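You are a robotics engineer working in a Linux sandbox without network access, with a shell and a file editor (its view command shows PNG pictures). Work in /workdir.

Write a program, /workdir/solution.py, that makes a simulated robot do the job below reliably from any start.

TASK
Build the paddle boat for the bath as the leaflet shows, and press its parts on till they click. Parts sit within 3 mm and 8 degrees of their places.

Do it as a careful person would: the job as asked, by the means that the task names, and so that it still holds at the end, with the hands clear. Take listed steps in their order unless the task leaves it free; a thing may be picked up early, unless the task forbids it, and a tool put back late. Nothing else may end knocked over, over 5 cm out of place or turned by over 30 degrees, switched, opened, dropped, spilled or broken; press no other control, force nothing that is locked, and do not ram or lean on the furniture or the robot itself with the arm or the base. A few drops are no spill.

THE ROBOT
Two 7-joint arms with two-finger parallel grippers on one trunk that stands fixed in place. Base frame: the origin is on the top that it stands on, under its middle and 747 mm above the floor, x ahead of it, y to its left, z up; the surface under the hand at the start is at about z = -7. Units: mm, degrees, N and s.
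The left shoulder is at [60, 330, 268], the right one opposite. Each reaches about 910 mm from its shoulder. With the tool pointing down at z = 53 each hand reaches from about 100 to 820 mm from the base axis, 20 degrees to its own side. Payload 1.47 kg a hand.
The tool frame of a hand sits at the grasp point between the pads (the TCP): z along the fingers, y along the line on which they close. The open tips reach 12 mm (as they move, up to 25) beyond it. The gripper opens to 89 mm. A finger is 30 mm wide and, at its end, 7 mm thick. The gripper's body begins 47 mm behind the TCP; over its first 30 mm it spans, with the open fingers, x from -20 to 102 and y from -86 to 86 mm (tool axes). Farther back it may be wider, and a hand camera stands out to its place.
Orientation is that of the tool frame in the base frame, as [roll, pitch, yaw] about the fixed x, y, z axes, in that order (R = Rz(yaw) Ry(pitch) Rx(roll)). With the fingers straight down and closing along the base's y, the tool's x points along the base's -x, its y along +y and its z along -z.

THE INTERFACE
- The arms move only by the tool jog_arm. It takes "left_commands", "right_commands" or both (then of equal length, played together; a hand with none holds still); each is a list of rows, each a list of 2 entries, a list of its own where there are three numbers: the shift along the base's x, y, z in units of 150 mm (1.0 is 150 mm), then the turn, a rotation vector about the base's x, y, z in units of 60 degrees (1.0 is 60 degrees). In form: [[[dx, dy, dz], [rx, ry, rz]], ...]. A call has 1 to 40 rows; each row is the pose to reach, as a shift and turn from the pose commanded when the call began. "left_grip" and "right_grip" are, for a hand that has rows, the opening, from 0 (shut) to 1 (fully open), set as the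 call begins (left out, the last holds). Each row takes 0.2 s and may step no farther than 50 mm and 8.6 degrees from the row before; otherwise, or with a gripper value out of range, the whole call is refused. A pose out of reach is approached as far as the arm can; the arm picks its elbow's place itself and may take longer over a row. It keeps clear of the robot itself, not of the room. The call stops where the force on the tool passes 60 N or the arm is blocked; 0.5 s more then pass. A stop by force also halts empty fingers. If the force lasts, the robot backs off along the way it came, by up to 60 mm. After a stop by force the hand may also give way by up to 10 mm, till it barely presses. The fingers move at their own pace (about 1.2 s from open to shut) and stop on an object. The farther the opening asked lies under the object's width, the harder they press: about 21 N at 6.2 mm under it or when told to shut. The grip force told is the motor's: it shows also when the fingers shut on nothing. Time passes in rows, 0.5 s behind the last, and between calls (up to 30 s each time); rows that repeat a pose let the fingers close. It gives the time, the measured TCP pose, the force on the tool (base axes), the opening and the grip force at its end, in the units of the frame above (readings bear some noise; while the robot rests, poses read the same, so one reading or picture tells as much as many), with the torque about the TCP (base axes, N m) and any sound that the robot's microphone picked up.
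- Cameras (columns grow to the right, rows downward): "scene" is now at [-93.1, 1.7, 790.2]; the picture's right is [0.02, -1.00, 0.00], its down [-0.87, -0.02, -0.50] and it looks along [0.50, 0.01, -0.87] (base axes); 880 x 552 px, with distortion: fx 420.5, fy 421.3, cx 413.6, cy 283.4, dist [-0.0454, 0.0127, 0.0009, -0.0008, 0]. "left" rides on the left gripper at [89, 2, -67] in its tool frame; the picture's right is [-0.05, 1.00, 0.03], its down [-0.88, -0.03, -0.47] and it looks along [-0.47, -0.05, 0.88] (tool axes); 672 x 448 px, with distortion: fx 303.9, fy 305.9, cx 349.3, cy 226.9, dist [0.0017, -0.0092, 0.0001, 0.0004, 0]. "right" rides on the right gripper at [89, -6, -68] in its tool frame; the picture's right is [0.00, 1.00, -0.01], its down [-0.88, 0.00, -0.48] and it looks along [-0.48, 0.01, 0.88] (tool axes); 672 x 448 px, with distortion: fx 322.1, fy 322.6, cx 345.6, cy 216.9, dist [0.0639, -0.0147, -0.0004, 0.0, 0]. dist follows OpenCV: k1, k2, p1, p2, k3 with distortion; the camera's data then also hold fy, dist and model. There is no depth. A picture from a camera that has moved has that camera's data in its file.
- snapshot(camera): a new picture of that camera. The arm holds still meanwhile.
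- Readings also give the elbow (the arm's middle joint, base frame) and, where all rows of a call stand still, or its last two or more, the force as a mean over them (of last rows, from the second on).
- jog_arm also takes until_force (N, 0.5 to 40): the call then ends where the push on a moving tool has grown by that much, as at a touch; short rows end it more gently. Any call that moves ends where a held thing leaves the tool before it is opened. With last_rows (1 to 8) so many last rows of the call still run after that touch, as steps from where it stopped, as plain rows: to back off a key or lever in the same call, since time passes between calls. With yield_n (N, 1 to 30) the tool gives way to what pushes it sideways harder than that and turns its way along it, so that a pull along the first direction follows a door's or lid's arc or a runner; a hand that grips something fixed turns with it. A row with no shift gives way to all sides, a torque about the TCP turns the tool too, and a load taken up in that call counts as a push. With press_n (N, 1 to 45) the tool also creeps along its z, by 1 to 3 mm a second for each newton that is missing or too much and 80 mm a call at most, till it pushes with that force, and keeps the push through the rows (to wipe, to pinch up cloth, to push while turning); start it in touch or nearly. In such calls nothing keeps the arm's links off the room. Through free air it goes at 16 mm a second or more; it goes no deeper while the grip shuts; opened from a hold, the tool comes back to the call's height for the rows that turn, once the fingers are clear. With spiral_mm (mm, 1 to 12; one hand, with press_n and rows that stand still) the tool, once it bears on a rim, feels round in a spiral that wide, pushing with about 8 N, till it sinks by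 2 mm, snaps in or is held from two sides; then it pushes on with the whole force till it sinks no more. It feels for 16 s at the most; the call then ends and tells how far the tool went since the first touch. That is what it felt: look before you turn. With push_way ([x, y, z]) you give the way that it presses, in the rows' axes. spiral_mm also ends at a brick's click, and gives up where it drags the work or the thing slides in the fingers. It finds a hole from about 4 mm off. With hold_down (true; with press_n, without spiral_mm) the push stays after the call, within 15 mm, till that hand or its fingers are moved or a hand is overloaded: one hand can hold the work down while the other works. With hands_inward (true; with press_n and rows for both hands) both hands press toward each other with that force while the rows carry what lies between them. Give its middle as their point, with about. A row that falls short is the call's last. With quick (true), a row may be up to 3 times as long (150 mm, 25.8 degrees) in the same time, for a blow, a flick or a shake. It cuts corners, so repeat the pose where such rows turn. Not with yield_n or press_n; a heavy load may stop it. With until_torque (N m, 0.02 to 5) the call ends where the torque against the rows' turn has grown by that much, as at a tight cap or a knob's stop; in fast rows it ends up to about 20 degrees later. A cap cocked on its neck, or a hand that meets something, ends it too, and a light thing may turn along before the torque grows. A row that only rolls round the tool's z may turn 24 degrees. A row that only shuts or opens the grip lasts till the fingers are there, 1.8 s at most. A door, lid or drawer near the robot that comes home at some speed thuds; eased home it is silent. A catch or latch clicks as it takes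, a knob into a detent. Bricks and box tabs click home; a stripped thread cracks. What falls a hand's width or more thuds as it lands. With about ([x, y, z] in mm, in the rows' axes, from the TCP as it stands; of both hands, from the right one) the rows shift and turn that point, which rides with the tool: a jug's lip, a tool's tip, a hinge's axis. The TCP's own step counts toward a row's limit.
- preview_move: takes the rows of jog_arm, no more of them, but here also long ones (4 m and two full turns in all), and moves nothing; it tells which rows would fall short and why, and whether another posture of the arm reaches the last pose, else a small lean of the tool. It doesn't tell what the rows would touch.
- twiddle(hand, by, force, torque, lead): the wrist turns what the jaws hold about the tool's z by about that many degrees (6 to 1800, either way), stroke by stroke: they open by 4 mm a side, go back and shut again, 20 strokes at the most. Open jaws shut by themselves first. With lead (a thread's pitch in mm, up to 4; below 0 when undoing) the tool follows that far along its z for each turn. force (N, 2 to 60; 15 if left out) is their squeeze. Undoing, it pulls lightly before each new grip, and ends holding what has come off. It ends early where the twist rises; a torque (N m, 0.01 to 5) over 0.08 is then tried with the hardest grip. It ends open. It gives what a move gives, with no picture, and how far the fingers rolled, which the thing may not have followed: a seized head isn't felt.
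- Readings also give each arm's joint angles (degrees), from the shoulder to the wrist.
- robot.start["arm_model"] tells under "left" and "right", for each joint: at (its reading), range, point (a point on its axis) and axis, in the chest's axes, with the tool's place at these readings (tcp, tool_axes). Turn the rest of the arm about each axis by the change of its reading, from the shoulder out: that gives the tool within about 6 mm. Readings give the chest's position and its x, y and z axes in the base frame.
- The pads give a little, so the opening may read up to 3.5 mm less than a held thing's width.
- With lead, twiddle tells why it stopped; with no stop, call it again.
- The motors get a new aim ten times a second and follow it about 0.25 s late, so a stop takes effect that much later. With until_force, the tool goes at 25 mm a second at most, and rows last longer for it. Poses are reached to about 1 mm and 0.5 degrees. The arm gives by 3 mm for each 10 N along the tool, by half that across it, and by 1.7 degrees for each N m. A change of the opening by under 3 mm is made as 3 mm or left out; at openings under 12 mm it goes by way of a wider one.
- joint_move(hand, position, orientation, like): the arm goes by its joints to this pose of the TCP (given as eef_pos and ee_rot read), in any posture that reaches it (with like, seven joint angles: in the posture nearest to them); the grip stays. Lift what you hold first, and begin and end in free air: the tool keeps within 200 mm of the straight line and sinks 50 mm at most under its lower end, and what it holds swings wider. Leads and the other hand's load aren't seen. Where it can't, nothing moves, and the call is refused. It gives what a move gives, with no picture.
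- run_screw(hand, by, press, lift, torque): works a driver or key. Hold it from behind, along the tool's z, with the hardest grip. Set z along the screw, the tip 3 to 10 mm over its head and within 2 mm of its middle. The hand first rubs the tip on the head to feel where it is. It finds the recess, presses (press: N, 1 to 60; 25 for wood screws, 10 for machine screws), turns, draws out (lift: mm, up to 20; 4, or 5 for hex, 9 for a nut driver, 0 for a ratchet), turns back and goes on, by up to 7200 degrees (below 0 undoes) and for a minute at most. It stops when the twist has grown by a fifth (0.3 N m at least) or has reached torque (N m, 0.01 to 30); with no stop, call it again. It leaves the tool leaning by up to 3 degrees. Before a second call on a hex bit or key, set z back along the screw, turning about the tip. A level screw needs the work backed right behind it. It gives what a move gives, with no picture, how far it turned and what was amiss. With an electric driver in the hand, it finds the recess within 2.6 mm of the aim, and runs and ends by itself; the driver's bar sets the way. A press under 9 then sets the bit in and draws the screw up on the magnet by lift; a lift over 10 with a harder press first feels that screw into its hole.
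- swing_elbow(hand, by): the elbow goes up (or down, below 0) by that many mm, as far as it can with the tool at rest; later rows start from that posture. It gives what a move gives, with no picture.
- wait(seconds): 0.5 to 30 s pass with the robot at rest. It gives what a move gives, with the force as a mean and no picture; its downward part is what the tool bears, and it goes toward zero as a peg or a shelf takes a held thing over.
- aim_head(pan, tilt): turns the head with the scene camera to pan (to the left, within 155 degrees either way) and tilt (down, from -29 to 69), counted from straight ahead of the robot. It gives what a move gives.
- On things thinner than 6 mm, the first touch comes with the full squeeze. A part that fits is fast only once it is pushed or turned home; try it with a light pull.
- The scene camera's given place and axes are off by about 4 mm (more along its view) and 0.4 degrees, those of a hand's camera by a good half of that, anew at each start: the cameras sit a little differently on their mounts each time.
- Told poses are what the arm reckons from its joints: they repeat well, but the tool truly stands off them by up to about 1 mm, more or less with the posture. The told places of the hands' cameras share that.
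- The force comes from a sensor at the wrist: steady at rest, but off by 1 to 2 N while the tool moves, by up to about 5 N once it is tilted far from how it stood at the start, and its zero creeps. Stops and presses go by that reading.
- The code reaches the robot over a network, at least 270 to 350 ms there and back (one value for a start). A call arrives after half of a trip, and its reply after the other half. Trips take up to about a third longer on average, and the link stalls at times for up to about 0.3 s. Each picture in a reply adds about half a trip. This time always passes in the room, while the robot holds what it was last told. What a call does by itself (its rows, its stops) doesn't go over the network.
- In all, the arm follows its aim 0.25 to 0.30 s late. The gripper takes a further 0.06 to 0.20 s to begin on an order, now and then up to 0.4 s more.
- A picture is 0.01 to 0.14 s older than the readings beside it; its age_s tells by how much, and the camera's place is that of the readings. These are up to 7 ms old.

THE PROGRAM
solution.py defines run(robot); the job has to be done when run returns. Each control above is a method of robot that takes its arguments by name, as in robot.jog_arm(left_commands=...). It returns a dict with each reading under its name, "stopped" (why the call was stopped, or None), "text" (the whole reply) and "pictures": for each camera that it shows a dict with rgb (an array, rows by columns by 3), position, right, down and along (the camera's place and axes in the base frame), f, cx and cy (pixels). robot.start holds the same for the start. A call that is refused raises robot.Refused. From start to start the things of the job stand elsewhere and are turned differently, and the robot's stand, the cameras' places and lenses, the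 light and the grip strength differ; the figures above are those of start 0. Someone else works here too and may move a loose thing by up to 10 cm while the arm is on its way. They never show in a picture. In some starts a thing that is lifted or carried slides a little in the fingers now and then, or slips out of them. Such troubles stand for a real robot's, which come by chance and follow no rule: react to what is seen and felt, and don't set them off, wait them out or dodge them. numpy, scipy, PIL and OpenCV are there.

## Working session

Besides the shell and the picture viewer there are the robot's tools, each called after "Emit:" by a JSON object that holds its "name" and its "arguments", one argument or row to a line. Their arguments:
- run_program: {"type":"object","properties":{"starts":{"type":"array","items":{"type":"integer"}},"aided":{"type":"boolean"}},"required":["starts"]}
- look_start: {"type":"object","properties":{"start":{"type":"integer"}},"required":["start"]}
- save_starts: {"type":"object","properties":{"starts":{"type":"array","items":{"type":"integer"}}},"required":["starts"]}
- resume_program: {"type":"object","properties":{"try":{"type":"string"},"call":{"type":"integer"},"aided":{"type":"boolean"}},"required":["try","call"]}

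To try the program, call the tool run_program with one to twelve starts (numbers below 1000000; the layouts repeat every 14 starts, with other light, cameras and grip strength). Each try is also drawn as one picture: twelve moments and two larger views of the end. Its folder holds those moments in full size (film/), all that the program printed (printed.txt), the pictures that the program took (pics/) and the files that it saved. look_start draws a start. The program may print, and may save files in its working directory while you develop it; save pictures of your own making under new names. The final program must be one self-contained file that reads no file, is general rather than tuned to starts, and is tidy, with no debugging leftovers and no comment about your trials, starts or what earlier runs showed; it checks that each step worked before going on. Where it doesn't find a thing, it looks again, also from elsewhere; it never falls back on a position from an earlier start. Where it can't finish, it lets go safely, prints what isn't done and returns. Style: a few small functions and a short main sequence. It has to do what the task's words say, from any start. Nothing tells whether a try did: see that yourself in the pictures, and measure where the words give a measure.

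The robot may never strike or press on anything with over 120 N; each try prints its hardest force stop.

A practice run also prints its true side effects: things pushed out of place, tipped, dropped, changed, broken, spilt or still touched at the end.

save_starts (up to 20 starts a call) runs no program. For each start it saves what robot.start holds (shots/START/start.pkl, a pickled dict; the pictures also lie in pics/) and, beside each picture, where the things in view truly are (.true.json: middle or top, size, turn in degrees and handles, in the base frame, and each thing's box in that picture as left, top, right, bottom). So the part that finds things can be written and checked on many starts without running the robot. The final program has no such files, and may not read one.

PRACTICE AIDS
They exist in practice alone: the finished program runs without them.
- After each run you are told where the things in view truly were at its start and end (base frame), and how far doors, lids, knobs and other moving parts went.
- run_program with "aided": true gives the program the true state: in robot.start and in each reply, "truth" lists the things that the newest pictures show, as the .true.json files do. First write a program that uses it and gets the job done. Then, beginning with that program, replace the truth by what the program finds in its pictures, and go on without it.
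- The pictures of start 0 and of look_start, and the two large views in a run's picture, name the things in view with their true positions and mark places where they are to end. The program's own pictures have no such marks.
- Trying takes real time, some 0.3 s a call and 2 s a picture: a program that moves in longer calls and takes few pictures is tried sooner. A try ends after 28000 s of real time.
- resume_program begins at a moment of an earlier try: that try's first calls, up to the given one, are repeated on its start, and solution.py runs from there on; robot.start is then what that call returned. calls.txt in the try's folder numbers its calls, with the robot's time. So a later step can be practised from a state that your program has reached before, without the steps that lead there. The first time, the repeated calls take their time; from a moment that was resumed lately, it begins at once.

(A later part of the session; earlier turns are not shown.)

```bash
cd /workdir && ls && wc -l src/*.py && cat /tmp/a.txt | tail -30
```

```text
build.sh
dev
mont.py
pics
runs
shots
solution.py
src
src_011
src_014
src_016
src_018
src_021
src_022
src_026
src_027
start0
truth.py
v
   78 src/a_geometry.py
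  100 src/b_shapes.py
  126 src/c_parts.py
  142 src/d_views.py
  154 src/e_finding.py
  136 src/f_arm.py
   96 src/g_hand.py
  179 src/h_bench.py
  113 src/i_moving.py
  205 src/j_survey.py
  203 src/k_grasps.py
  364 src/l_skills.py
 1896 total
== 0; [614. 136.   9.] crowd -36; left 9 (2,0,0,2) 1s; [260.  81.] dir [-0.5  0.9] [ 57.  53.  -0.  67.  -6. 150.  85.] [ 61.  -1.   0. 104.   0.  78.  31.] gap -70
== 1; [440. -55.  15.] crowd -42; right 7 (2,2,0,2) 1s; [480. -43.] dir [-0.9  0.5] [  7.  66.   1.  46.  63. 137. -34.] [39. 20. -0. 75.  0. 85. 99.] gap 61
== 3; [435. 204.  10.] crowd 37; left inf (inf,1,inf,inf) 1s; flag ~ NONE; left inf (inf,1,inf,inf) 1s; flag ~ NONE; left inf (inf,1,inf,inf) 1s; flag ~ NONE
== 4; [378. 263.   7.] crowd -24; left inf (inf,inf,0,2) 1s; flag~ r192(7,4) 15/15 10s; left 6 (3,1,0,2) 1s; [211.   9.] dir [-0.5  0.9] [ 63.  66.   0.  42.   8. 161.  98.] [ 62. -18.   0. 121.   0.  78.  32.] gap -95
== 5; [195. 367.  14.] crowd -147; left inf (inf,inf,0,61) 1s; flag~ l173(15,2) 31/31 10s; left 21 (6,0,0,2) 1s; [191.  59.] dir [-0.5  0.9] [ 63.  48.   0.  74.   5. 148.  94.] [ 67. -11.  -0. 113.  -0.  78.  37.] gap -65
```

```bash
cd /workdir && cat src/a_*.py src/b_*.py src/c_*.py
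```

```text
"""Builds the paddle boat: finds each part by its shape, stands it up if need be, and presses it on.

Lengths are in mm. A pose is a 4x4 matrix. A part's origin is under its middle, with z up as it is
fitted and x toward the bow.
"""
import copy
import functools
import itertools
from collections import namedtuple
from contextlib import contextmanager, nullcontext, suppress

import cv2
import numpy as np
from scipy import ndimage
from scipy.optimize import least_squares
from scipy.sparse.csgraph import dijkstra
from scipy.spatial import ConvexHull, cKDTree
from scipy.spatial.distance import cdist
from scipy.spatial.transform import Rotation

HANDS = ("left", "right")
UP = np.array([0.0, 0.0, 1.0])
inverse, norm = np.linalg.inv, np.linalg.norm


class Failed(Exception):
    """A step did not work."""


# ---------------------------------------------------------------- poses

def unit(v):
    v = np.asarray(v, float)
    return v / np.maximum(norm(v, axis=-1, keepdims=True), 1e-9)


def pose(place=(0, 0, 0), turn=(0, 0, 0)):
    """The pose at a place, turned by a rotation vector in degrees."""
    out = np.eye(4)
    out[:3, :3] = cv2.Rodrigues(np.radians(np.asarray(turn, float)))[0]
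    out[:3, 3] = place
    return out


def yawed(angle):
    return pose(turn=(0, 0, angle))


def apply(at, points):
    return np.asarray(points, float) @ at[:3, :3].T + at[:3, 3]


def between(a, b):
    """The shift and the turn that lead from pose a to pose b."""
    turn = Rotation.from_matrix(b[:3, :3] @ a[:3, :3].T).as_rotvec(degrees=True)
    return b[:3, 3] - a[:3, 3], turn


def apart(a, b):
    return tuple(norm(v) for v in between(a, b))


def lean(at):
    """Degrees between a pose's z and the vertical."""
    return np.degrees(np.arccos(np.clip(at[..., 2, 2], -1, 1)))


def levelled(at):
    return pose(at[:3, 3]) @ yawed(np.degrees(np.arctan2(at[1, 0], at[0, 0])))


def grid(*axes):
    return np.stack(np.meshgrid(*axes, indexing="ij"), -1).reshape(-1, len(axes)).astype(float)


def draw_by_weight(weights, count):
    """So many indices, spread evenly by weight."""
    return np.searchsorted(np.cumsum(weights), (np.arange(count) + 0.5) / count * np.sum(weights))


# ---------------------------------------------------------------- shapes

BLUE, RED, ORANGE, YELLOW, GREEN, WHITE, GREY, BLACK, BOARD, ANY = range(10)


def loft(core, out, profile, colour):
    """A solid as a stack of rings; each step of the profile is (offset, z) or (offset, z, colour).

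    A profile that ends where it began is a hoop; any other gets flat ends.
    """
    rings = [np.c_[core + out * step[0], np.full(len(out), step[1])] for step in profile]
    colours = [step[2] if len(step) > 2 else colour for step in profile]
    if profile[0] == profile[-1]:
        return np.array(rings), colours[1:]
    ends = [np.broadcast_to(ring.mean(0), ring.shape) for ring in (rings[0], rings[-1])]
    return np.array([ends[0], *rings, ends[1]]), colours + colours[-1:]


def circle(degrees):
    return np.c_[np.cos(np.radians(degrees)), np.sin(np.radians(degrees))]


def lathe(profile, colour, x=0, y=0):
    return loft(np.array([x, y]), circle(np.arange(0, 360, 12)), profile, colour)


def block(length, width, profile, colour, corner=1.0, x=0, y=0):
    signs = np.repeat([[1, 1], [-1, 1], [-1, -1], [1, -1]], 3, 0)
    out = circle(np.add.outer([0, 90, 180, 270], [0, 45, 90]).ravel())
    core = signs * [length / 2 - corner, width / 2 - corner] + out * corner + [x, y]
    return loft(core, signs, profile, colour)


def peg(size, low, high, chamfer=1.0):
    return [(size, low), (size, high - chamfer), (size - chamfer, high)]


def socket(size, depth):
    return [(size, depth, ANY), (size, 0, ANY)]


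def arc(radius, z, across, up, degrees):
    return [(round(radius + across * c, 3), round(z + up * s, 3)) for c, s in circle(degrees)]


def moved(solid, place=(0, 0, 0), turn=(0, 0, 0)):
    return apply(pose(place, turn), solid[0]), solid[1]


class Shape:
    """The faces of some solids, with points spread over their edges and their skin."""

    def __init__(self, solids, scale=1.0):
        faces, edges = zip(*(self.mesh(rings * scale, colours) for rings, colours in solids))
        self.faces, self.normals, colours = (np.concatenate(v) for v in zip(*faces))
        start, run, sides, marked = (np.concatenate(v) for v in zip(*edges))
        corners = self.faces.reshape(-1, 3)
        self.middle = (corners.min(0) + corners.max(0)) / 2
        self.radius = norm(corners - self.middle, axis=1).max()
        self.corners = np.unique(corners.round(2), axis=0)
        length = norm(run, axis=1)
        count = np.ceil(length / np.clip(self.radius / 20, 1, 2.5)).astype(int)
        i = np.repeat(np.arange(len(count)), count)
        share = (np.arange(len(i)) - (np.cumsum(count) - count)[i] + 0.5) / count[i]
        self.edge, self.edge_run = start[i] + run[i] * share[:, None], unit(run[i])
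        self.edge_sides, self.edge_marked, self.edge_length = sides[i], marked[i], length[i] / count[i]
        self.edge_sharp = (sides[i, 0] * sides[i, 1]).sum(1) < 0.75
        self.spread_skin(colours)
        self.planes = ConvexHull(self.corners).equations

    def holds(self, points, margin=0):
        """Which points lie within the shape's convex hull."""
        return (points @ self.planes[:, :3].T + self.planes[:, 3]).max(1) < margin

    @staticmethod
    def mesh(rings, colours):
        ahead = np.roll(rings, -1, 1)
        normals = unit(np.cross(ahead[1:] - rings[:-1], rings[1:] - ahead[:-1]))
        tint = np.repeat(np.array(colours)[:, None], rings.shape[1], 1)
        faces = np.concatenate([np.stack([rings[:-1], ahead[:-1], ahead[1:]], 2),
                                np.stack([rings[:-1], ahead[1:], rings[1:]], 2)]).reshape(-1, 3, 3)
        real = norm(np.cross(faces[:, 1] - faces[:, 0], faces[:, 2] - faces[:, 0]), axis=1) > 1e-3
        own = np.r_[normals, normals].reshape(-1, 3)
        neighbour = np.r_[np.roll(normals, 1, 0), np.roll(normals, 1, 1)].reshape(-1, 3)
        start = np.r_[rings[:-1], rings[:-1]].reshape(-1, 3)
        run = np.r_[ahead[:-1], rings[1:]].reshape(-1, 3) - start
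        marked = np.r_[tint != np.roll(tint, 1, 0), np.zeros(tint.shape, bool)].ravel()
        return ((faces[real], own[real], np.r_[tint, tint].ravel()[real]),
                (start, run, np.stack([own, neighbour], 1), marked))

    def spread_skin(self, colours):
        sides = self.faces[:, 1:] - self.faces[:, :1]
        area = np.cumsum(norm(np.cross(sides[:, 0], sides[:, 1]), axis=1) / 2)
        i = np.searchsorted(area, np.arange(0, area[-1], 0.5))
        mix = np.random.default_rng(0).dirichlet([1, 1, 1], len(i))
        self.dust = np.einsum("nk,nkj->nj", mix, self.faces[i])
        some = slice(None, None, min(len(i) // 300, 50))
        self.skin, self.skin_normals, self.skin_colours = self.dust[some], self.normals[i[some]], colours[i[some]]


# ---------------------------------------------------------------- the kit, at its nominal size

def hull_solids():
    half = [(-75.2, 40), (60, 40), (95, 30), (118, 14.2)]
    deck = np.array([(x, -y) for x, y in half] + [(126.2, 0)] + half[::-1])
    sides = [(-7.6, 0, RED), (0, 18, RED), (0, 35.2), (-0.5, 36)]
    hatch = [(0, z) for z in (36, 40.4, 41.2, 41.2, 39.7, 18)]
    rings, colours = loft(deck, (deck - [4, 0]) / [79, 40], sides + hatch, BLUE)
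    limits = np.array([(39, 22.7), (39, 22.7), (38.2, 21.9), (26.3, 14.3)] + [(24.8, 12.8)] * 3)[:, None]
    rings[5:, :, :2] = np.clip(rings[5:, :, :2], -limits, limits)
    studs = [lathe(peg(4.4, 36, 44), BLUE, x, y) for x, y in ((-61.4, 22.1), (-61.4, -22.1), (66.1, 0), (103.3, 0))]
    arms = [block(54.3, 10.7, peg(0, 18.8, 29.9, 0.6), BLUE, 0.7, -99.15, y) for y in (-33.6, 33.6)]
    prongs = [block(5.3, 9, peg(0, 29.9, 46), BLUE, 1, x, y) for x in (-119.9, -105.3) for y in (-33.6, 33.6)]
    return [(rings, colours), *studs, *arms, *prongs]


def wheel_solids():
    rims = [lathe([(22, a), (27.8, a), (27.8, a + 2.6), (22, a + 2.6), (22, a)], YELLOW) for a in (-22, 19.4)]
    paddles = [moved(block(53.2, 2.6, [(0, -20.4), (0, 20.4)], YELLOW, 0.2), turn=(0, 0, a)) for a in (0, 60, 120)]
    return [moved(s, (0, 0, 27.8), (90, 0, 0)) for s in (*rims, *paddles, lathe([(4.1, -39), (4.1, 39)], WHITE))]


def porthole(radius, x, z, width):
    return moved(lathe([(radius, -width / 2 - 0.1), (radius, width / 2 + 0.1)], ANY), (x, 0, z), (90, 0, 0))


def pennant():
    corners = np.array([(-6, 4.3), (-6, 22.6), (-30.5, 13.9)])
    return moved(loft(corners, 0 * corners, [(0, -0.8), (0, 0.8)], GREEN), turn=(90, 0, 0))


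BEAK = lathe(arc(0, 28.9, 5.4, 2.2, np.arange(-75, 76, 30)), ORANGE, 9.7)
SOLIDS = {
    "hull": hull_solids(),
    "cabin": [block(86, 53, socket(-3.5, 14) + peg(0, 0, 32), WHITE, 5), lathe(peg(6.9, 32, 40), WHITE, -21),
              block(26, 30, peg(0, 32, 39), WHITE, 2, 22), *(porthole(5, x, 18.6, 53) for x in (-27, -9, 9, 27))],
    "wheel": wheel_solids(),
    "wheelhouse": [block(34, 38, socket(-3.5, 7) + peg(0, 0, 26), GREEN, 3.6),
                   block(26, 30, peg(0, 26, 32), GREEN, 2), porthole(7.2, 0, 15.5, 38)],
    "roof": [block(40, 46, socket(-6.5, 7) + [(0, 0), (0, 12), (-2.5, 14)], RED, 3)],
    "ballast": [block(48.6, 24.7, [(-1, 0)] + peg(0, 1, 31), GREY, 1.8)],
    "ring": [lathe(arc(17.2, 5.9, 4.5, 5.9, np.arange(0, 361, 20)), ORANGE)],
    "duck": [lathe(socket(4.8, 9) + [(12.5, 0), (12.5, 19), (11, 22.4)], YELLOW),
             lathe(arc(0, 30.9, 10.6, 10.6, np.arange(-60, 61, 20)), YELLOW), lathe(peg(7.5, 38.4, 44), BLUE),
             BEAK, *(lathe(arc(0, 33.9, 1.4, 1.4, np.arange(-75, 76, 30)), BLACK, 8.6, y) for y in (-5.1, 5.1))],
    "stack": [lathe(socket(7.4, 8) + peg(12.1, 0, 40, 0.7) + peg(7.1, 40, 47), YELLOW)],
    "mast": [lathe(socket(5, 9) + peg(10.5, 0, 15.6) + [(6.1, 15.6), (6.1, 69.3)] + peg(4.1, 69.3, 80), WHITE)],
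    "vent": [lathe(socket(5.2, 9) + [(8.5, 0), (8.5, 23.7)], WHITE),
             lathe([(8.5, 23.7), (11.2, 25.7), (11.2, 29.7), (8.7, 32.5), (3.8, 34)], ORANGE)],
    "crown": [lathe(socket(7.5, 8) + [(14.4, 0), (14.4, 14.3), (10.1, 15), (1, 15, GREY)], BLACK)],
    "flag": [lathe(socket(4.8, 9) + peg(7.9, 0, 24, 0.7), GREEN), pennant()],
    "clip": [block(27, 16, socket(-3, 8) + peg(0, 0, 15, 0.7), RED, 1.5)],
}


def faces(way, width, half, low, high, aside=0, cost=0):
    """A hold on two sides, with the jaws closing at some angle about z, or at any if that is None."""
    points = grid(np.linspace(-half, half, 9), np.linspace(low, high, 9))
    return Hold(way, pose((0, aside, 0)), width, points, cost)


def ends(length, radius, askew=0):
    """A hold on the top and the bottom, square or so many degrees askew."""
    return Hold(90, pose(UP * length / 2, (90 + askew, 0, 0)), length + abs(askew) * radius / 40,
                radius * circle(np.arange(0, 360, 10)), 2 * abs(askew))


def axle_end(side, angle):
    """A hold on one end of the wheel's axle, with the jaws closing at some angle about it."""
    return Hold(0, pose((32 * side, 0, 27.8), (angle, 0, 0)), 8.2, grid(range(-4, 5), [0]), cost=100, slope=1)


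# A hold: its angle about z, a frame along whose y the jaws close, the width between them, the points
# (x, z) that a pad can touch, a cost if it is a makeshift, and how steeply the jaws may close.
Hold = namedtuple("Hold", "way frame width points cost slope", defaults=[0, 0.45])
# A kind of part: the degrees about z after which it looks the same (0: round), each (tilt, roll) in
# which it usually rests, those that it takes only after a fall, and its holds.
Kind = namedtuple("Kind", "turn rests rare holds")
UPRIGHT, TIPPED = [(0, 0)], [(180, 0), (90, 0), (90, 90)]
KINDS = {
    "hull": Kind(360, UPRIGHT, [], [faces(90, 27.2, 8, 22, 35, aside) for aside in (-26.4, 26.4)]),
    "cabin": Kind(360, UPRIGHT, TIPPED + [(90, 180), (90, 270)], [faces(90, 53, 14, 8, 31)]),
    "wheel": Kind(180, [(tilt, 0) for tilt in (-15, 0, 15, 30)], [(54, 90)],
                  [Hold(90, pose(), 44, 26.5 * circle(np.arange(0, 360, 10)) + [0, 27.8]),
                   *(axle_end(side, angle) for side in (-1, 1) for angle in range(0, 180, 10))]),
    "wheelhouse": Kind(180, UPRIGHT, TIPPED, [faces(0, 34, 14, 3, 25), faces(90, 38, 13, 3, 25)]),
    "roof": Kind(180, UPRIGHT, TIPPED, [faces(0, 40, 14, 1, 12), faces(90, 46, 14, 1, 12)]),
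    "ballast": Kind(180, UPRIGHT, TIPPED[1:], [faces(90, 24.6, 14, 14, 30), faces(0, 48.7, 10, 14, 30)]),
    "ring": Kind(0, UPRIGHT, [], [faces(None, 42.5, 0, 4, 8)]),
    "duck": Kind(360, [(98, roll) for roll in range(0, 360, 45)] + UPRIGHT, [],
                 [faces(None, 24.8, 0, 1, 19), faces(None, 28.4, 0, 1, 19, cost=20), ends(44, 6)]),
    "stack": Kind(0, [(90, 0)] + UPRIGHT, [], [faces(None, 24, 0, 14, 39), ends(47, 6)]),
    "mast": Kind(0, [(94.7, 0)] + UPRIGHT, [],
                 [faces(None, 12.2, 0, 22, 42), faces(None, 12.2, 0, 42, 62), faces(None, 21, 0, 1, 14)]),
    "vent": Kind(0, [(83.5, 0)] + UPRIGHT, [], [faces(None, 22.8, 0, 23.6, 28.2), ends(34, 4)]),
    "crown": Kind(0, UPRIGHT, TIPPED[:2], [faces(None, 28.8, 0, 1, 14)]),
    "flag": Kind(360, [(90, 97), (90, 263)] + UPRIGHT, TIPPED[:1],
                 [faces(90, 15.8, 0, 2, 23), *(ends(24, 7, askew) for askew in (0, -14, 14))]),
    "clip": Kind(180, UPRIGHT, TIPPED, [faces(0, 27, 6.5, 1, 14), faces(90, 16, 12, 1, 14)]),
}

# The leaflet's steps in their order: the part, its place on the hull, over how many mm it slides on,
# and, if it has no catch to click, how high over its place it is let go.
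Step = namedtuple("Step", "name place travel drop", defaults=[0])
STEPS = [
    Step("ballast", (0, 0, 18), 23, 4),
    Step("cabin", (0, 0, 36), 13),
    Step("wheel", (-112.6, 0, 6.2), 16, 1),
    Step("clip", (-112.6, 33.6, 40), 6),
    Step("clip", (-112.6, -33.6, 40), 6),
    Step("vent", (-61.4, 22.1, 36), 8),
    Step("vent", (-61.4, -22.1, 36), 8),
    Step("stack", (-21, 0, 68), 8),
    Step("wheelhouse", (22, 0, 68), 7),
    Step("ring", (-21, 0, 68), 47, 3),
    Step("crown", (-21, 0, 108), 7),
    Step("roof", (22, 0, 94), 6),
    Step("duck", (66.1, 0, 36), 8),
    Step("mast", (103.3, 0, 36), 8),
    Step("flag", (103.3, 0, 105.3), 11),
]
FOREDECK = np.array([84.7, 0, 36])
BOARD_SIZE = np.array([670, 330, 7])
LEAFLET = Shape([moved(block(420, 297, [(0, -2), (0, 0)], ANY, y=148.5), turn=(60, 0, 0))])
```

```bash
cd /workdir && cat src/d_*.py src/e_*.py src/f_*.py
```

```text
# ---------------------------------------------------------------- pictures and edge fitting

class View:
    """An undistorted picture with its camera's pose and the things that may hide others in it."""

    def __init__(self, picture):
        self.matrix = np.array([[picture["f"], 0, picture["cx"]],
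                                [0, picture.get("fy", picture["f"]), picture["cy"]], [0, 0, 1.0]])
        self.size = np.array(picture["rgb"].shape[1::-1])
        maps = cv2.initUndistortRectifyMap(self.matrix, np.array(picture.get("dist", [0.0] * 5), float),
                                           None, self.matrix, tuple(self.size), cv2.CV_32F)
        self.rgb = cv2.remap(np.ascontiguousarray(picture["rgb"]), *maps, cv2.INTER_CUBIC,
                             borderMode=cv2.BORDER_REPLICATE)
        self.lab = cv2.GaussianBlur(cv2.cvtColor(np.float32(self.rgb) / 255, cv2.COLOR_RGB2Lab), (0, 0), 0.6)
        self.camera = pose(picture["position"])
        axes = np.c_[picture["right"], picture["down"], picture["along"]]
        self.camera[:3, :3] = Rotation.from_matrix(axes).as_matrix()
        self.open, self.fingers, self.robot = np.ones(self.rgb.shape[:2], bool), [], []
        self.colours = self.odd = self.edges = self.hand = self.tool = None

    @property
    def eye(self):
        return self.camera[:3, 3]

    def project(self, points):
        """Pixels and depths."""
        local = (points - self.eye) @ self.camera[:3, :3] @ self.matrix.T
        depth = np.maximum(local[..., 2], 1.0)
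        return local[..., :2] / depth[..., None], depth

    def read(self, image, pixels, *layer):
        at = np.clip(np.rint(pixels), 0, self.size - 1).astype(int)
        return image[(*layer, at[..., 1], at[..., 0])]

    def cover(self, bodies):
        """Leaves out the parts of the picture that some convex bodies hide."""
        self.open = np.ones(self.rgb.shape[:2], bool)
        for pixels, depth in map(self.project, bodies):
            if depth.min() > 10:
                cv2.fillConvexPoly(self.open.view(np.uint8), cv2.convexHull(np.int32(pixels)), 0)

    def shows(self, pixels):
        return ((pixels > 4) & (pixels < self.size - 5)).all(-1) & self.read(self.open, pixels)


def hidden(eye, points, things):
    """Which points lie behind one of the (shape, pose) pairs."""
    out = np.zeros(len(points), bool)
    for shape, at in things:
        origin = apply(inverse(at), eye)
        rays = apply(inverse(at), points) - origin
        near = norm(np.cross(unit(rays), shape.middle - origin), axis=1) < shape.radius
        rays = np.float32(rays[near] - 1.5 * unit(rays[near]))
        faces = shape.faces - origin
        offset = (faces[:, 0] * shape.normals).sum(1)
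        front = offset < -1e-6
        behind = rays @ np.float32(shape.normals[front] / offset[front, None]).T > 1
        for k in range(3):
            behind &= rays @ np.float32(unit(np.cross(faces[front, k], faces[front, k - 1]))).T > 0
        out[near] |= behind.any(1)
    return out


def outline(view, shape, at, others=(), most=4000, silhouette=False):
    """The edge points of a shape that show in a view, their normals in the picture, and their weights."""
    facing = np.einsum("nkj,nj->nk", shape.edge_sides, unit(apply(inverse(at), view.eye) - shape.edge))
    rim = facing[:, 0] * facing[:, 1] < 0
    i = np.flatnonzero(rim | ((facing.min(1) > 0.15) & (shape.edge_sharp | shape.edge_marked)))
    stride = 1 + len(i) // most
    i = i[::stride]
    bulge = unit(shape.edge_sides[i].sum(1))
    seen = view.shows(view.project(apply(at, shape.edge[i]))[0])
    probes = apply(at, shape.edge[i] + 0.2 * bulge)[seen]
    seen[seen] = ~hidden(view.eye, probes + silhouette * (probes - view.eye), [(shape, at), *others])
    i, bulge = i[seen], bulge[seen]
    pixels = view.project(apply(at, shape.edge[i]))[0]
    run = view.project(apply(at, shape.edge[i] + shape.edge_run[i]))[0] - pixels
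    outward = view.project(apply(at, shape.edge[i] + bulge))[0] - pixels
    across = run[:, ::-1] * [1, -1]
    normals = unit(np.where((rim & ~shape.edge_sharp)[i, None], outward, across))
    normals *= np.where((normals * outward).sum(1) < 0, -1, 1)[:, None]
    weights = stride * shape.edge_length[i] * np.abs((across * normals).sum(1))
    return shape.edge[i], normals, weights * np.where((rim | shape.edge_marked)[i], 1, 0.2)


def find_edges(view, pixels, normals, span):
    """For each pixel, how far along its normal the likeliest edge lies, and how clear it is (0 to 1)."""
    steps = np.arange(-span - 1, span + 1.01, 0.5)
    line = pixels[:, None] + steps[:, None] * normals[:, None]
    along = (normals[:, ::-1] * [1, -1])[:, None]
    strips = [cv2.remap(view.lab, np.float32(line + k * along), None, cv2.INTER_CUBIC,
                        borderMode=cv2.BORDER_REPLICATE) for k in (-1, 0, 1)]
    mean = sum(strips) / 3
    slope = norm(mean[:, 2:] - mean[:, :-2], axis=2)
    sideways = norm(strips[2] - strips[0], axis=2)[:, 2:-2] / 2
    before, here, after = slope[:, :-2], slope[:, 1:-1], slope[:, 2:]
    clear = here ** 2 / (here ** 2 + 9) * ((here >= before) & (here > after) & (sideways < 0.6 * here))
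    best = np.arange(len(line)), (clear * here ** 0.3 * np.exp(-(steps[2:-2] / span) ** 2)).argmax(1)
    bend = np.minimum(before[best] + after[best] - 2 * here[best], -1e-6)
    return steps[2:-2][best[1]] + np.clip((before[best] - after[best]) / bend / 4, -0.25, 0.25), clear[best]


def fit(views, shape, at, doubt, others=(), spans=(6, 4, 2.5, 2), frame=None, focus=None, silhouette=False):
    """Moves a shape till its edges lie on those of the views; gives its pose and the share that agree.

    doubt: how far it may be off, as shift (3), turn (3) and size (in percent) in the given frame.
    focus: a point of the shape around which the edges count most.
    """
    frame = pose(apply(at, shape.middle)) if frame is None else frame
    local, free = inverse(frame) @ at, np.flatnonzero(doubt)
    basis = np.eye(7)[free] * np.array(doubt, float)[free, None]

    def placed(x):
        v = x @ basis
        return frame @ pose(v[:3], v[3:6]) @ np.diag([1 + v[6] / 100] * 3 + [1]) @ local

    def misses(x):
        now = placed(x)
        return np.concatenate([(v.project(apply(now, p))[0] * n).sum(1) - aim for v, p, n, aim in pairs])

    x = np.zeros(len(free))
    for span in spans:
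        pairs, weights, clarity = [], [], []
        for view in views:
            points, normals, weight = outline(view, shape, placed(x), others, silhouette=silhouette)
            if len(points) > 8:
                pixels = view.project(apply(placed(x), points))[0]
                offset, clear = find_edges(view, pixels, normals, span)
                pairs.append((view, points, normals, (pixels * normals).sum(1) + offset))
                weights.append(weight if focus is None else weight / (1 + ((points - focus) ** 2).sum(1) / 900))
                clarity.append(clear)
        if not pairs:
            return at, 0.0
        weights, clarity = np.concatenate(weights), np.concatenate(clarity)
        for _ in range(4):
            miss = misses(x)
            slopes = np.array([(misses(x + d) - miss) / 1e-3 for d in np.eye(len(x)) * 1e-3])
            trust = 0.3 * weights * clarity / (1 + (miss / (0.35 * span)) ** 2) ** 2
            x = x - np.linalg.solve((slopes * trust) @ slopes.T + np.eye(len(x)), (slopes * trust) @ miss + x)
    return placed(x), np.average(clarity * np.exp(-misses(x) ** 2 / 1.5), weights=weights + 1e-9)


# ---------------------------------------------------------------- finding things

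BOARD_TINT = np.array([0.92, 1.0, 0.95])
MAP_X, MAP_Y = np.arange(-40, 1080, 4), np.arange(-900, 900, 4)


def within(value, low, high, soft):
    return np.clip(np.minimum(value - low, high - value) / soft + 0.5, 0, 1)


def board_tint(views, middle):
    """The board's colour in one camera: the least red of the dull colours round a point on it."""
    points = middle + grid(range(-200, 201, 8), range(-200, 201, 8), [0])
    seen = [(view, view.project(points)[0]) for view in views]
    rgb = np.concatenate([view.read(cv2.blur(view.rgb, (5, 5)), at[view.shows(at)]) for view, at in seen]) + 1.0
    rgb = rgb[(rgb.min(1) > 0.65 * rgb.max(1)) & (rgb.min(1) > 45) & (rgb.max(1) < 245)]
    if len(rgb) < 300:
        return BOARD_TINT
    rgb = rgb[np.argsort(rgb[:, 0] / rgb[:, 1:].mean(1))[len(rgb) // 10:len(rgb) // 2]]
    return np.median(rgb / rgb[:, 1:2], axis=0)


def classify(view, tint):
    """Gives a view its maps of the kit's colours and of edges in eight directions."""
    rgb = np.float32((cv2.GaussianBlur(view.rgb, (0, 0), 0.8) + 1.0) / tint)
    hue, sat, value = cv2.split(cv2.cvtColor(rgb * np.float32(BOARD_TINT), cv2.COLOR_RGB2HSV))
    hue = (hue + 60) % 360 - 60
    board = within(np.ptp(np.log(cv2.blur(rgb, (5, 5))), axis=2), -1, 0.1, 0.04) * (value > 35) * view.open
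    value /= np.median(value[board > 0.5]) if board.mean() > 0.05 else 0.7 * np.median(value)
    warm = (hue > 10) & (hue < 55) & (sat > 0.15)
    vivid = within(sat, 0.35, 2, 0.15)
    if warm.mean() > 0.08:
        vivid *= within(np.hypot((hue - np.median(hue[warm])) / 7, (sat - np.median(sat[warm])) / 0.13), 1, 99, 0.6)
    pale = within(sat, -1, 0.17, 0.08)
    view.colours = np.uint8(255 * np.array([
        within(hue, 197, 245, 10) * within(sat, 0.2, 2, 0.1), within(hue, -30, 19, 8) * within(sat, 0.3, 2, 0.15),
        within(hue, 11, 38, 6) * vivid, within(hue, 37, 68, 6) * vivid,
        within(hue, 80, 140, 10) * within(sat, 0.22, 2, 0.1), pale * within(value, 1.2, 9, 0.3),
        pale * np.maximum(within(value, 1.12, 1.9, 0.2), 0.7 - 0.3 * board),
        within(value, -1, 0.55, 0.3) * within(sat * value, -1, 0.12, 0.08), board * within(value, 0.4, 1.5, 0.2)]))
    ground = cv2.resize(cv2.medianBlur(view.rgb[::4, ::4].copy(), 31), tuple(view.size))
    contrast = ((view.lab - cv2.cvtColor(np.float32(ground) / 255, cv2.COLOR_RGB2Lab)) ** 2) @ [1, 3, 3]
    view.odd = np.float16(contrast / (contrast + 400))
    across, down = (cv2.Sobel(view.lab, -1, *order, scale=1 / 8) for order in ((1, 0), (0, 1)))
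    slopes = np.array([((np.float32(c) * across + np.float32(s) * down) ** 2).sum(2)
                       for c, s in circle(np.arange(8) * 22.5)])
    edges = np.uint8(255 * slopes / (slopes + 4 * np.roll(slopes, 4, 0) + 12))
    view.edges = np.array([cv2.dilate(layer, np.ones((3, 3))) for layer in edges])


def plan_view(views, images, z):
    """The mean of one image for each view, as seen from straight above the level z."""
    points, total, weight = grid(MAP_X, MAP_Y, [z]), 0, 1e-3
    for view, image in zip(views, images):
        pixels = view.project(points)[0]
        trust = view.shows(pixels) * (300 / norm(points - view.eye, axis=1)) ** 3
        total, weight = total + trust * view.read(image, pixels) / 255, weight + trust
    return (total / weight).reshape(len(MAP_X), -1)


def blobs(views, shape, z):
    """Places where a patch of a shape's colours stands out, by itself or against the ground, and how clearly."""
    colours = np.flatnonzero(np.bincount(shape.skin_colours)[:BOARD] > 0.08 * len(shape.skin))
    size, masks = shape.radius / 4, [view.colours[colours].max(0) for view in views]
    odd = plan_view(views, [mask * (view.odd if size < 20 else 1) for view, mask in zip(views, masks)], z)
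    peaks = np.array([ndimage.gaussian_filter(shown, size / 3) - ndimage.gaussian_filter(shown, size)
                      for shown in (ndimage.grey_closing(np.sqrt(odd), 6), plan_view(views, masks, z))])
    window = int(min(size, 7)) * 2 + 1
    k, i, j = np.nonzero((peaks == ndimage.maximum_filter(peaks, (1, window, window))) & (peaks > 0.04))
    return np.c_[MAP_X[i], MAP_Y[j], np.full(len(i), z)], peaks[k, i, j]


def spread_out(spots, costs, count, distance):
    """The indices of the cheapest few spots that lie some distance apart."""
    for _ in range(count):
        if np.isfinite(costs).any():
            yield (i := np.argmin(costs))
            costs = np.where(norm(spots - spots[i], axis=1) < distance, np.inf, costs)


def colour_share(view, shape, at, offsets, others=()):
    """For some offsets in the picture, how much of a shape's visible skin has its colour."""
    points = apply(at, shape.skin)
    facing = (shape.skin_normals @ at[:3, :3].T * unit(view.eye - points)).sum(1)
    rarity = np.bincount(shape.skin_colours)[shape.skin_colours] ** -0.5
    i = draw_by_weight(facing * (facing > 0.3) * (shape.skin_colours != ANY) * rarity, 48)
    i = i[view.shows(view.project(points[i])[0]) & ~hidden(view.eye, points[i], [(shape, at), *others])]
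    hits = view.read(view.colours, view.project(points[i])[0] + offsets[:, None], shape.skin_colours[i])
    return (hits.sum(1) / 255 + 0.5) / (len(i) + 1)


def edge_share(view, shape, at, offsets):
    """For some offsets in the picture, how much of a shape's outline lies near like edges."""
    points, normals, weights = outline(view, shape, at, most=90)
    way = np.rint(np.arctan2(normals[:, 1], normals[:, 0]) * 8 / np.pi).astype(int) % 8
    hits = view.read(view.edges, view.project(apply(at, points))[0] + offsets[:, None], way)
    return hits @ weights / (255 * weights.sum() + 1)


def resting(shape, turned, place):
    """The pose in which a shape, turned so, rests with its middle over a place."""
    corners, middle = apply(turned, shape.corners), apply(turned, shape.middle)
    return pose(place - np.array([*middle[:2], corners[:, 2].min()])) @ turned


def guesses(views, part, rests, place, levels):
    """The likeliest few poses of a part that rests near a place, on one of some levels."""
    shape, found = part.shape, []
    steps = np.linspace(-1, 1, 17) * (8 + 0.45 * shape.radius)
    shifts = grid(steps, steps, np.subtract(levels, levels[0]))
    for tilt, roll in rests:
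        turn = 360 if tilt % 180 and (roll or part.name != "wheel") else part.kind.turn
        for yaw in np.arange(0, turn or 1, np.clip(450 // shape.radius, 5, 15)):
            at = resting(shape, yawed(yaw) @ pose(turn=(0, tilt, 0)) @ yawed(roll), [*place[:2], levels[0]])
            middle, score = apply(at, shape.middle), 0
            for view in views:
                offsets = view.project(middle + shifts)[0] - view.project(middle)[0]
                score += edge_share(view, shape, at, offsets) * (0.3 + colour_share(view, shape, at, offsets))
            found.append((score.max(), pose(shifts[score.argmax()]) @ at))
    found.sort(key=lambda pair: -pair[0])
    distinct = []
    for score, at in found:
        if score > 0.8 * found[0][0] and len(distinct) < 4 and all(apart(at, other)[1] > 25 for other in distinct):
            distinct.append(at)
    return distinct


# A match: the share of a shape's outline that some views bear out, that share weighed by how much
# outline there is, and the pose.
Match = namedtuple("Match", "share proof at")
NO_MATCH, SURE = Match(0, 0, None), 0.55


def best_match(matches, by="share"):
    return max(matches, key=lambda match: getattr(match, by), default=NO_MATCH)


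def refine(views, shape, at, others, doubt=(4, 4, 2, 6, 6, 8, 0), favour=1.0, **options):
    """Fits a shape and tells how well its edges and colours agree."""
    at, share = fit(views, shape, at, doubt, others, **options)
    lengths = [outline(view, shape, at, others)[2].sum() for view in views]
    colours = [colour_share(view, shape, at, np.zeros((1, 2)), others)[0] for view in views]
    share *= np.interp(np.dot(colours, lengths) / max(sum(lengths), 60), [0.1, 0.5, 1], [0, 0.9, 1])
    return Match(share, favour * share * np.sqrt(sum(lengths)), at)


def best_views(views, point, radius, others, count=3):
    """The nearest views that show most of a disc round a point."""
    probes = point + 0.7 * radius * unit(grid([-1, 0, 1], [-1, 0, 1], [0]))
    shown = [np.mean(view.shows(view.project(probes)[0]) & ~hidden(view.eye, probes, others)) for view in views]
    worth = [share ** 2 / norm(view.eye - point) for view, share in zip(views, shown)]
    return [views[i] for i in np.argsort(worth)[::-1] if shown[i] > 0.4][:count]


# ---------------------------------------------------------------- arm and gripper models

class Arm:
    """Kinematics of one arm, for many postures (in degrees) at once."""

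    def __init__(self, model, chest):
        self.zero = np.array(model["at"], float)
        self.low, self.high = np.array(model["range"], float).T + [[5], [-5]]
        self.points = apply(chest, model["point"])
        self.axes = unit(model["axis"]) @ chest[:3, :3].T
        self.tool = pose(model["tcp"])
        self.tool[:3, :3] = Rotation.from_matrix(np.transpose(model["tool_axes"])).as_matrix()
        self.tool = chest @ self.tool
        self.shoulder = self.points[0]

    def forward(self, postures):
        """Tool poses, and the places and axes of the joints."""
        angles = np.radians(np.atleast_2d(postures) - self.zero)[..., None, None]
        turn, shift = np.tile(np.eye(3), (len(angles), 1, 1)), 0
        points, axes = [], []
        for k, (point, axis) in enumerate(zip(self.points, self.axes)):
            points.append(turn @ point + shift)
            axes.append(turn @ axis)
            spin = np.cross(np.eye(3), axis)
            turn = turn @ (np.eye(3) + np.sin(angles[:, k]) * spin + (1 - np.cos(angles[:, k])) * (spin @ spin))
            shift = points[-1] - turn @ point
        tools = np.tile(np.eye(4), (len(angles), 1, 1))
        tools[:, :3, :3], tools[:, :3, 3] = turn, shift
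        return tools @ self.tool, np.stack(points, 1), np.stack(axes, 1)

    def first_guess(self, tools, swivel):
        """Postures that face the given tool poses."""
        out = tools[:, :3, 3] - 200 * tools[:, :3, 2] - self.shoulder
        postures = np.tile([0.0, 15, swivel, 110, 0, 55, 0], (len(tools), 1))
        postures[:, 0] = np.degrees(np.arctan2(out[:, 1], out[:, 0])) * np.sign(self.axes[0, 2])
        now, _, axes = self.forward(postures)
        rest = Rotation.from_matrix(tools[:, :3, :3] @ now[:, :3, :3].transpose(0, 2, 1)).as_quat()
        postures[:, 6] = np.degrees(2 * np.arctan2((rest[:, :3] * axes[:, 6]).sum(1), rest[:, 3]))
        return postures

    def solve(self, tools, postures=None, swivel=0):
        """Postures for some tool poses, near given ones or with the elbow up, and by how much they miss."""
        fresh = postures is None
        postures = self.first_guess(tools, swivel) if fresh else np.array(np.atleast_2d(postures), float)
        ease = np.array([1, 1, 0.15, 1, 1, 1, 1])
        for damping in np.geomspace(80, 4, 22 if fresh else 10):
            now, points, axes = self.forward(postures)
            twist = np.cross(now[:, :3, :3], tools[:, :3, :3], axis=1).sum(2) / 2
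            miss = np.c_[tools[:, :3, 3] - now[:, :3, 3], 300 * twist]
            slopes = np.dstack([np.cross(axes, now[:, None, :3, 3] - points), 300 * axes]) * ease[:, None]
            pull = np.linalg.solve(slopes.transpose(0, 2, 1) @ slopes + damping ** 2 * np.eye(6), miss[..., None])
            postures += np.clip(np.degrees(slopes @ pull)[..., 0] * ease, -25, 25)
            if fresh:
                postures[:, 6] = (postures[:, 6] + 180) % 360 - 180
            postures[:, :6] = np.clip(postures, self.low, self.high)[:, :6]
        beyond = np.abs(postures - np.clip(postures, self.low, self.high)).max(1)
        return postures, norm(miss, axis=1) + 5 * beyond

    def balls(self, postures, width):
        """Balls (x, y, z, radius) that cover the arm: the column's four first, the gripper's seven last."""
        tools, points, axes = self.forward(postures)
        shoulder, _, upper, elbow, wrist, _, flange = points.transpose(1, 0, 2)
        forearm = axes[:, 4] * ((wrist - elbow) * axes[:, 4]).sum(1, keepdims=True)
        knob = flange - axes[:, 6] * ((flange - wrist) * axes[:, 6]).sum(1, keepdims=True)
        balls = [(shoulder - k * UP, 64) for k in (240, 160, 80, 0)]
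        balls += [(shoulder + k * axes[:, 1], 74) for k in (-55, 55)]
        balls += [(shoulder + k * (upper - shoulder), 70) for k in (0.3, 0.55, 0.8)]
        balls += [(elbow + k * axes[:, 3], 60) for k in (-50, 50)]
        balls += [(wrist - k * forearm, 56) for k in (0.8, 0.6, 0.4, 0.2)]
        balls += [(wrist, 68), (knob, 52), ((knob + flange) / 2, 50), (flange, 48)]
        gripper = [(0, 0, -120, 70), (0, 0, -60, 65), (85, 0, -80, 50)]
        gripper += [(0, side * width / 2, z, 35 - z) for z in (-20, 10) for side in (-1, 1)]
        balls += [(tools[:, :3] @ [x, y, z, 1], radius) for x, y, z, radius in gripper]
        return np.stack([np.c_[at, np.full(len(at), radius)] for at, radius in balls], 1)

    def drawn_back(self, tools):
        """Tool poses drawn back so that fingers which are under a part or at an arm's foot can go straight up."""
        at_foot = norm(np.abs(tools[..., :2, 3]) - np.abs(self.shoulder[:2]), axis=-1) < 145
        out = tools.copy()
        out[..., 3] -= tools[..., 2] * np.maximum(16 * np.abs(tools[..., 2, 1]), 45 * at_foot)[..., None]
        return out

    def strain(self, postures):
        """A cost that grows toward the joints' limits, behind the post, a stretched elbow and a straight wrist."""
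        slack = np.minimum(postures - self.low, self.high - postures)
        inward, elbow, wrist = postures[:, [0, 3, 5]].T
        return (20 * np.exp(-np.maximum(slack, 0) / 6).sum(1) + 0.03 * np.abs(postures[:, [2, 4]]).sum(1)
                + 0.1 * np.maximum(inward - 100, 0) ** 2 + 0.02 * np.maximum(50 - elbow, 0) ** 2
                + 4 * np.exp(-(wrist / 10) ** 2))


def fingertip(width):
    """How far the fingers reach beyond the TCP at some opening."""
    return np.sqrt(55 ** 2 - (width / 2 - 9) ** 2) - 30


def hand_boxes(width, opening):
    """Boxes (lower and upper corners) round the half y > 0 of a hand whose jaws move between two widths."""
    inner, outer, tip = width / 2, opening / 2, fingertip(min(max(18, width), opening))
    return np.array([[(-15.5, inner, tip - 18), (15.5, outer + 7.5, tip)],
                     [(-15.5, inner, tip - 36), (15.5, outer + 11, tip - 18)],
                     [(-15.5, inner, tip - 50), (15.5, outer + 22, tip - 36)],
                     [(-18, inner, -77), (18, outer + 42, tip - 50)],
                     [(-22, 0, -77), (22, 52, -47)],
                     [(-43, 0, -160), (43, 57, -77)],
                     [(-59, 0, -160), (-43, 30, -98)],
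                     [(0, 0, -112), (108, 30, -52)]])


def box_corners(boxes):
    """The corners of some boxes and of their mirror images."""
    corners = boxes[:, :1] + grid([0, 1], [0, 1], [0, 1]) * (boxes[:, 1:] - boxes[:, :1])
    return np.r_[corners, corners * [1, -1, 1]]


def box_points(boxes):
    """Points all over some boxes and their mirror images, closer together on small ones."""
    points = []
    for low, high in boxes:
        counts = np.ceil((high - low) / np.clip((high - low).max() / 6, 4, 12)).astype(int) + 1
        shares = grid(*(np.linspace(0, 1, count) for count in counts))
        points.append(low + shares[(shares[:, 0] % 1 == 0) | (shares[:, 2] == 1)] * (high - low))
    return np.concatenate(points + [half * [1, -1, 1] for half in points])


def finger_plate(width, tip, corner, near, far):
    plate = block(width, tip + 40, [(0, -abs(far - near) / 2), (0, abs(far - near) / 2)], BLACK, corner, y=tip / 2 - 20)
    return moved(plate, (0.3, (near + far) / 2, -1.8), (90, 0, 0))


FULL_OPENING, PAD_GIVE = 88.8, 0.6
OPEN_FINGERS = Shape([finger_plate(width, tip, corner, side * near, side * far) for side in (-1, 1)
                      for width, tip, corner, near, far in
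                      ((29, 12.3, 2.4, 44.4, 46.1), (30.7, 13, 2.2, 46.1, 51.6), (30.7, -3.9, 0.3, 51.6, 52.3))])
```

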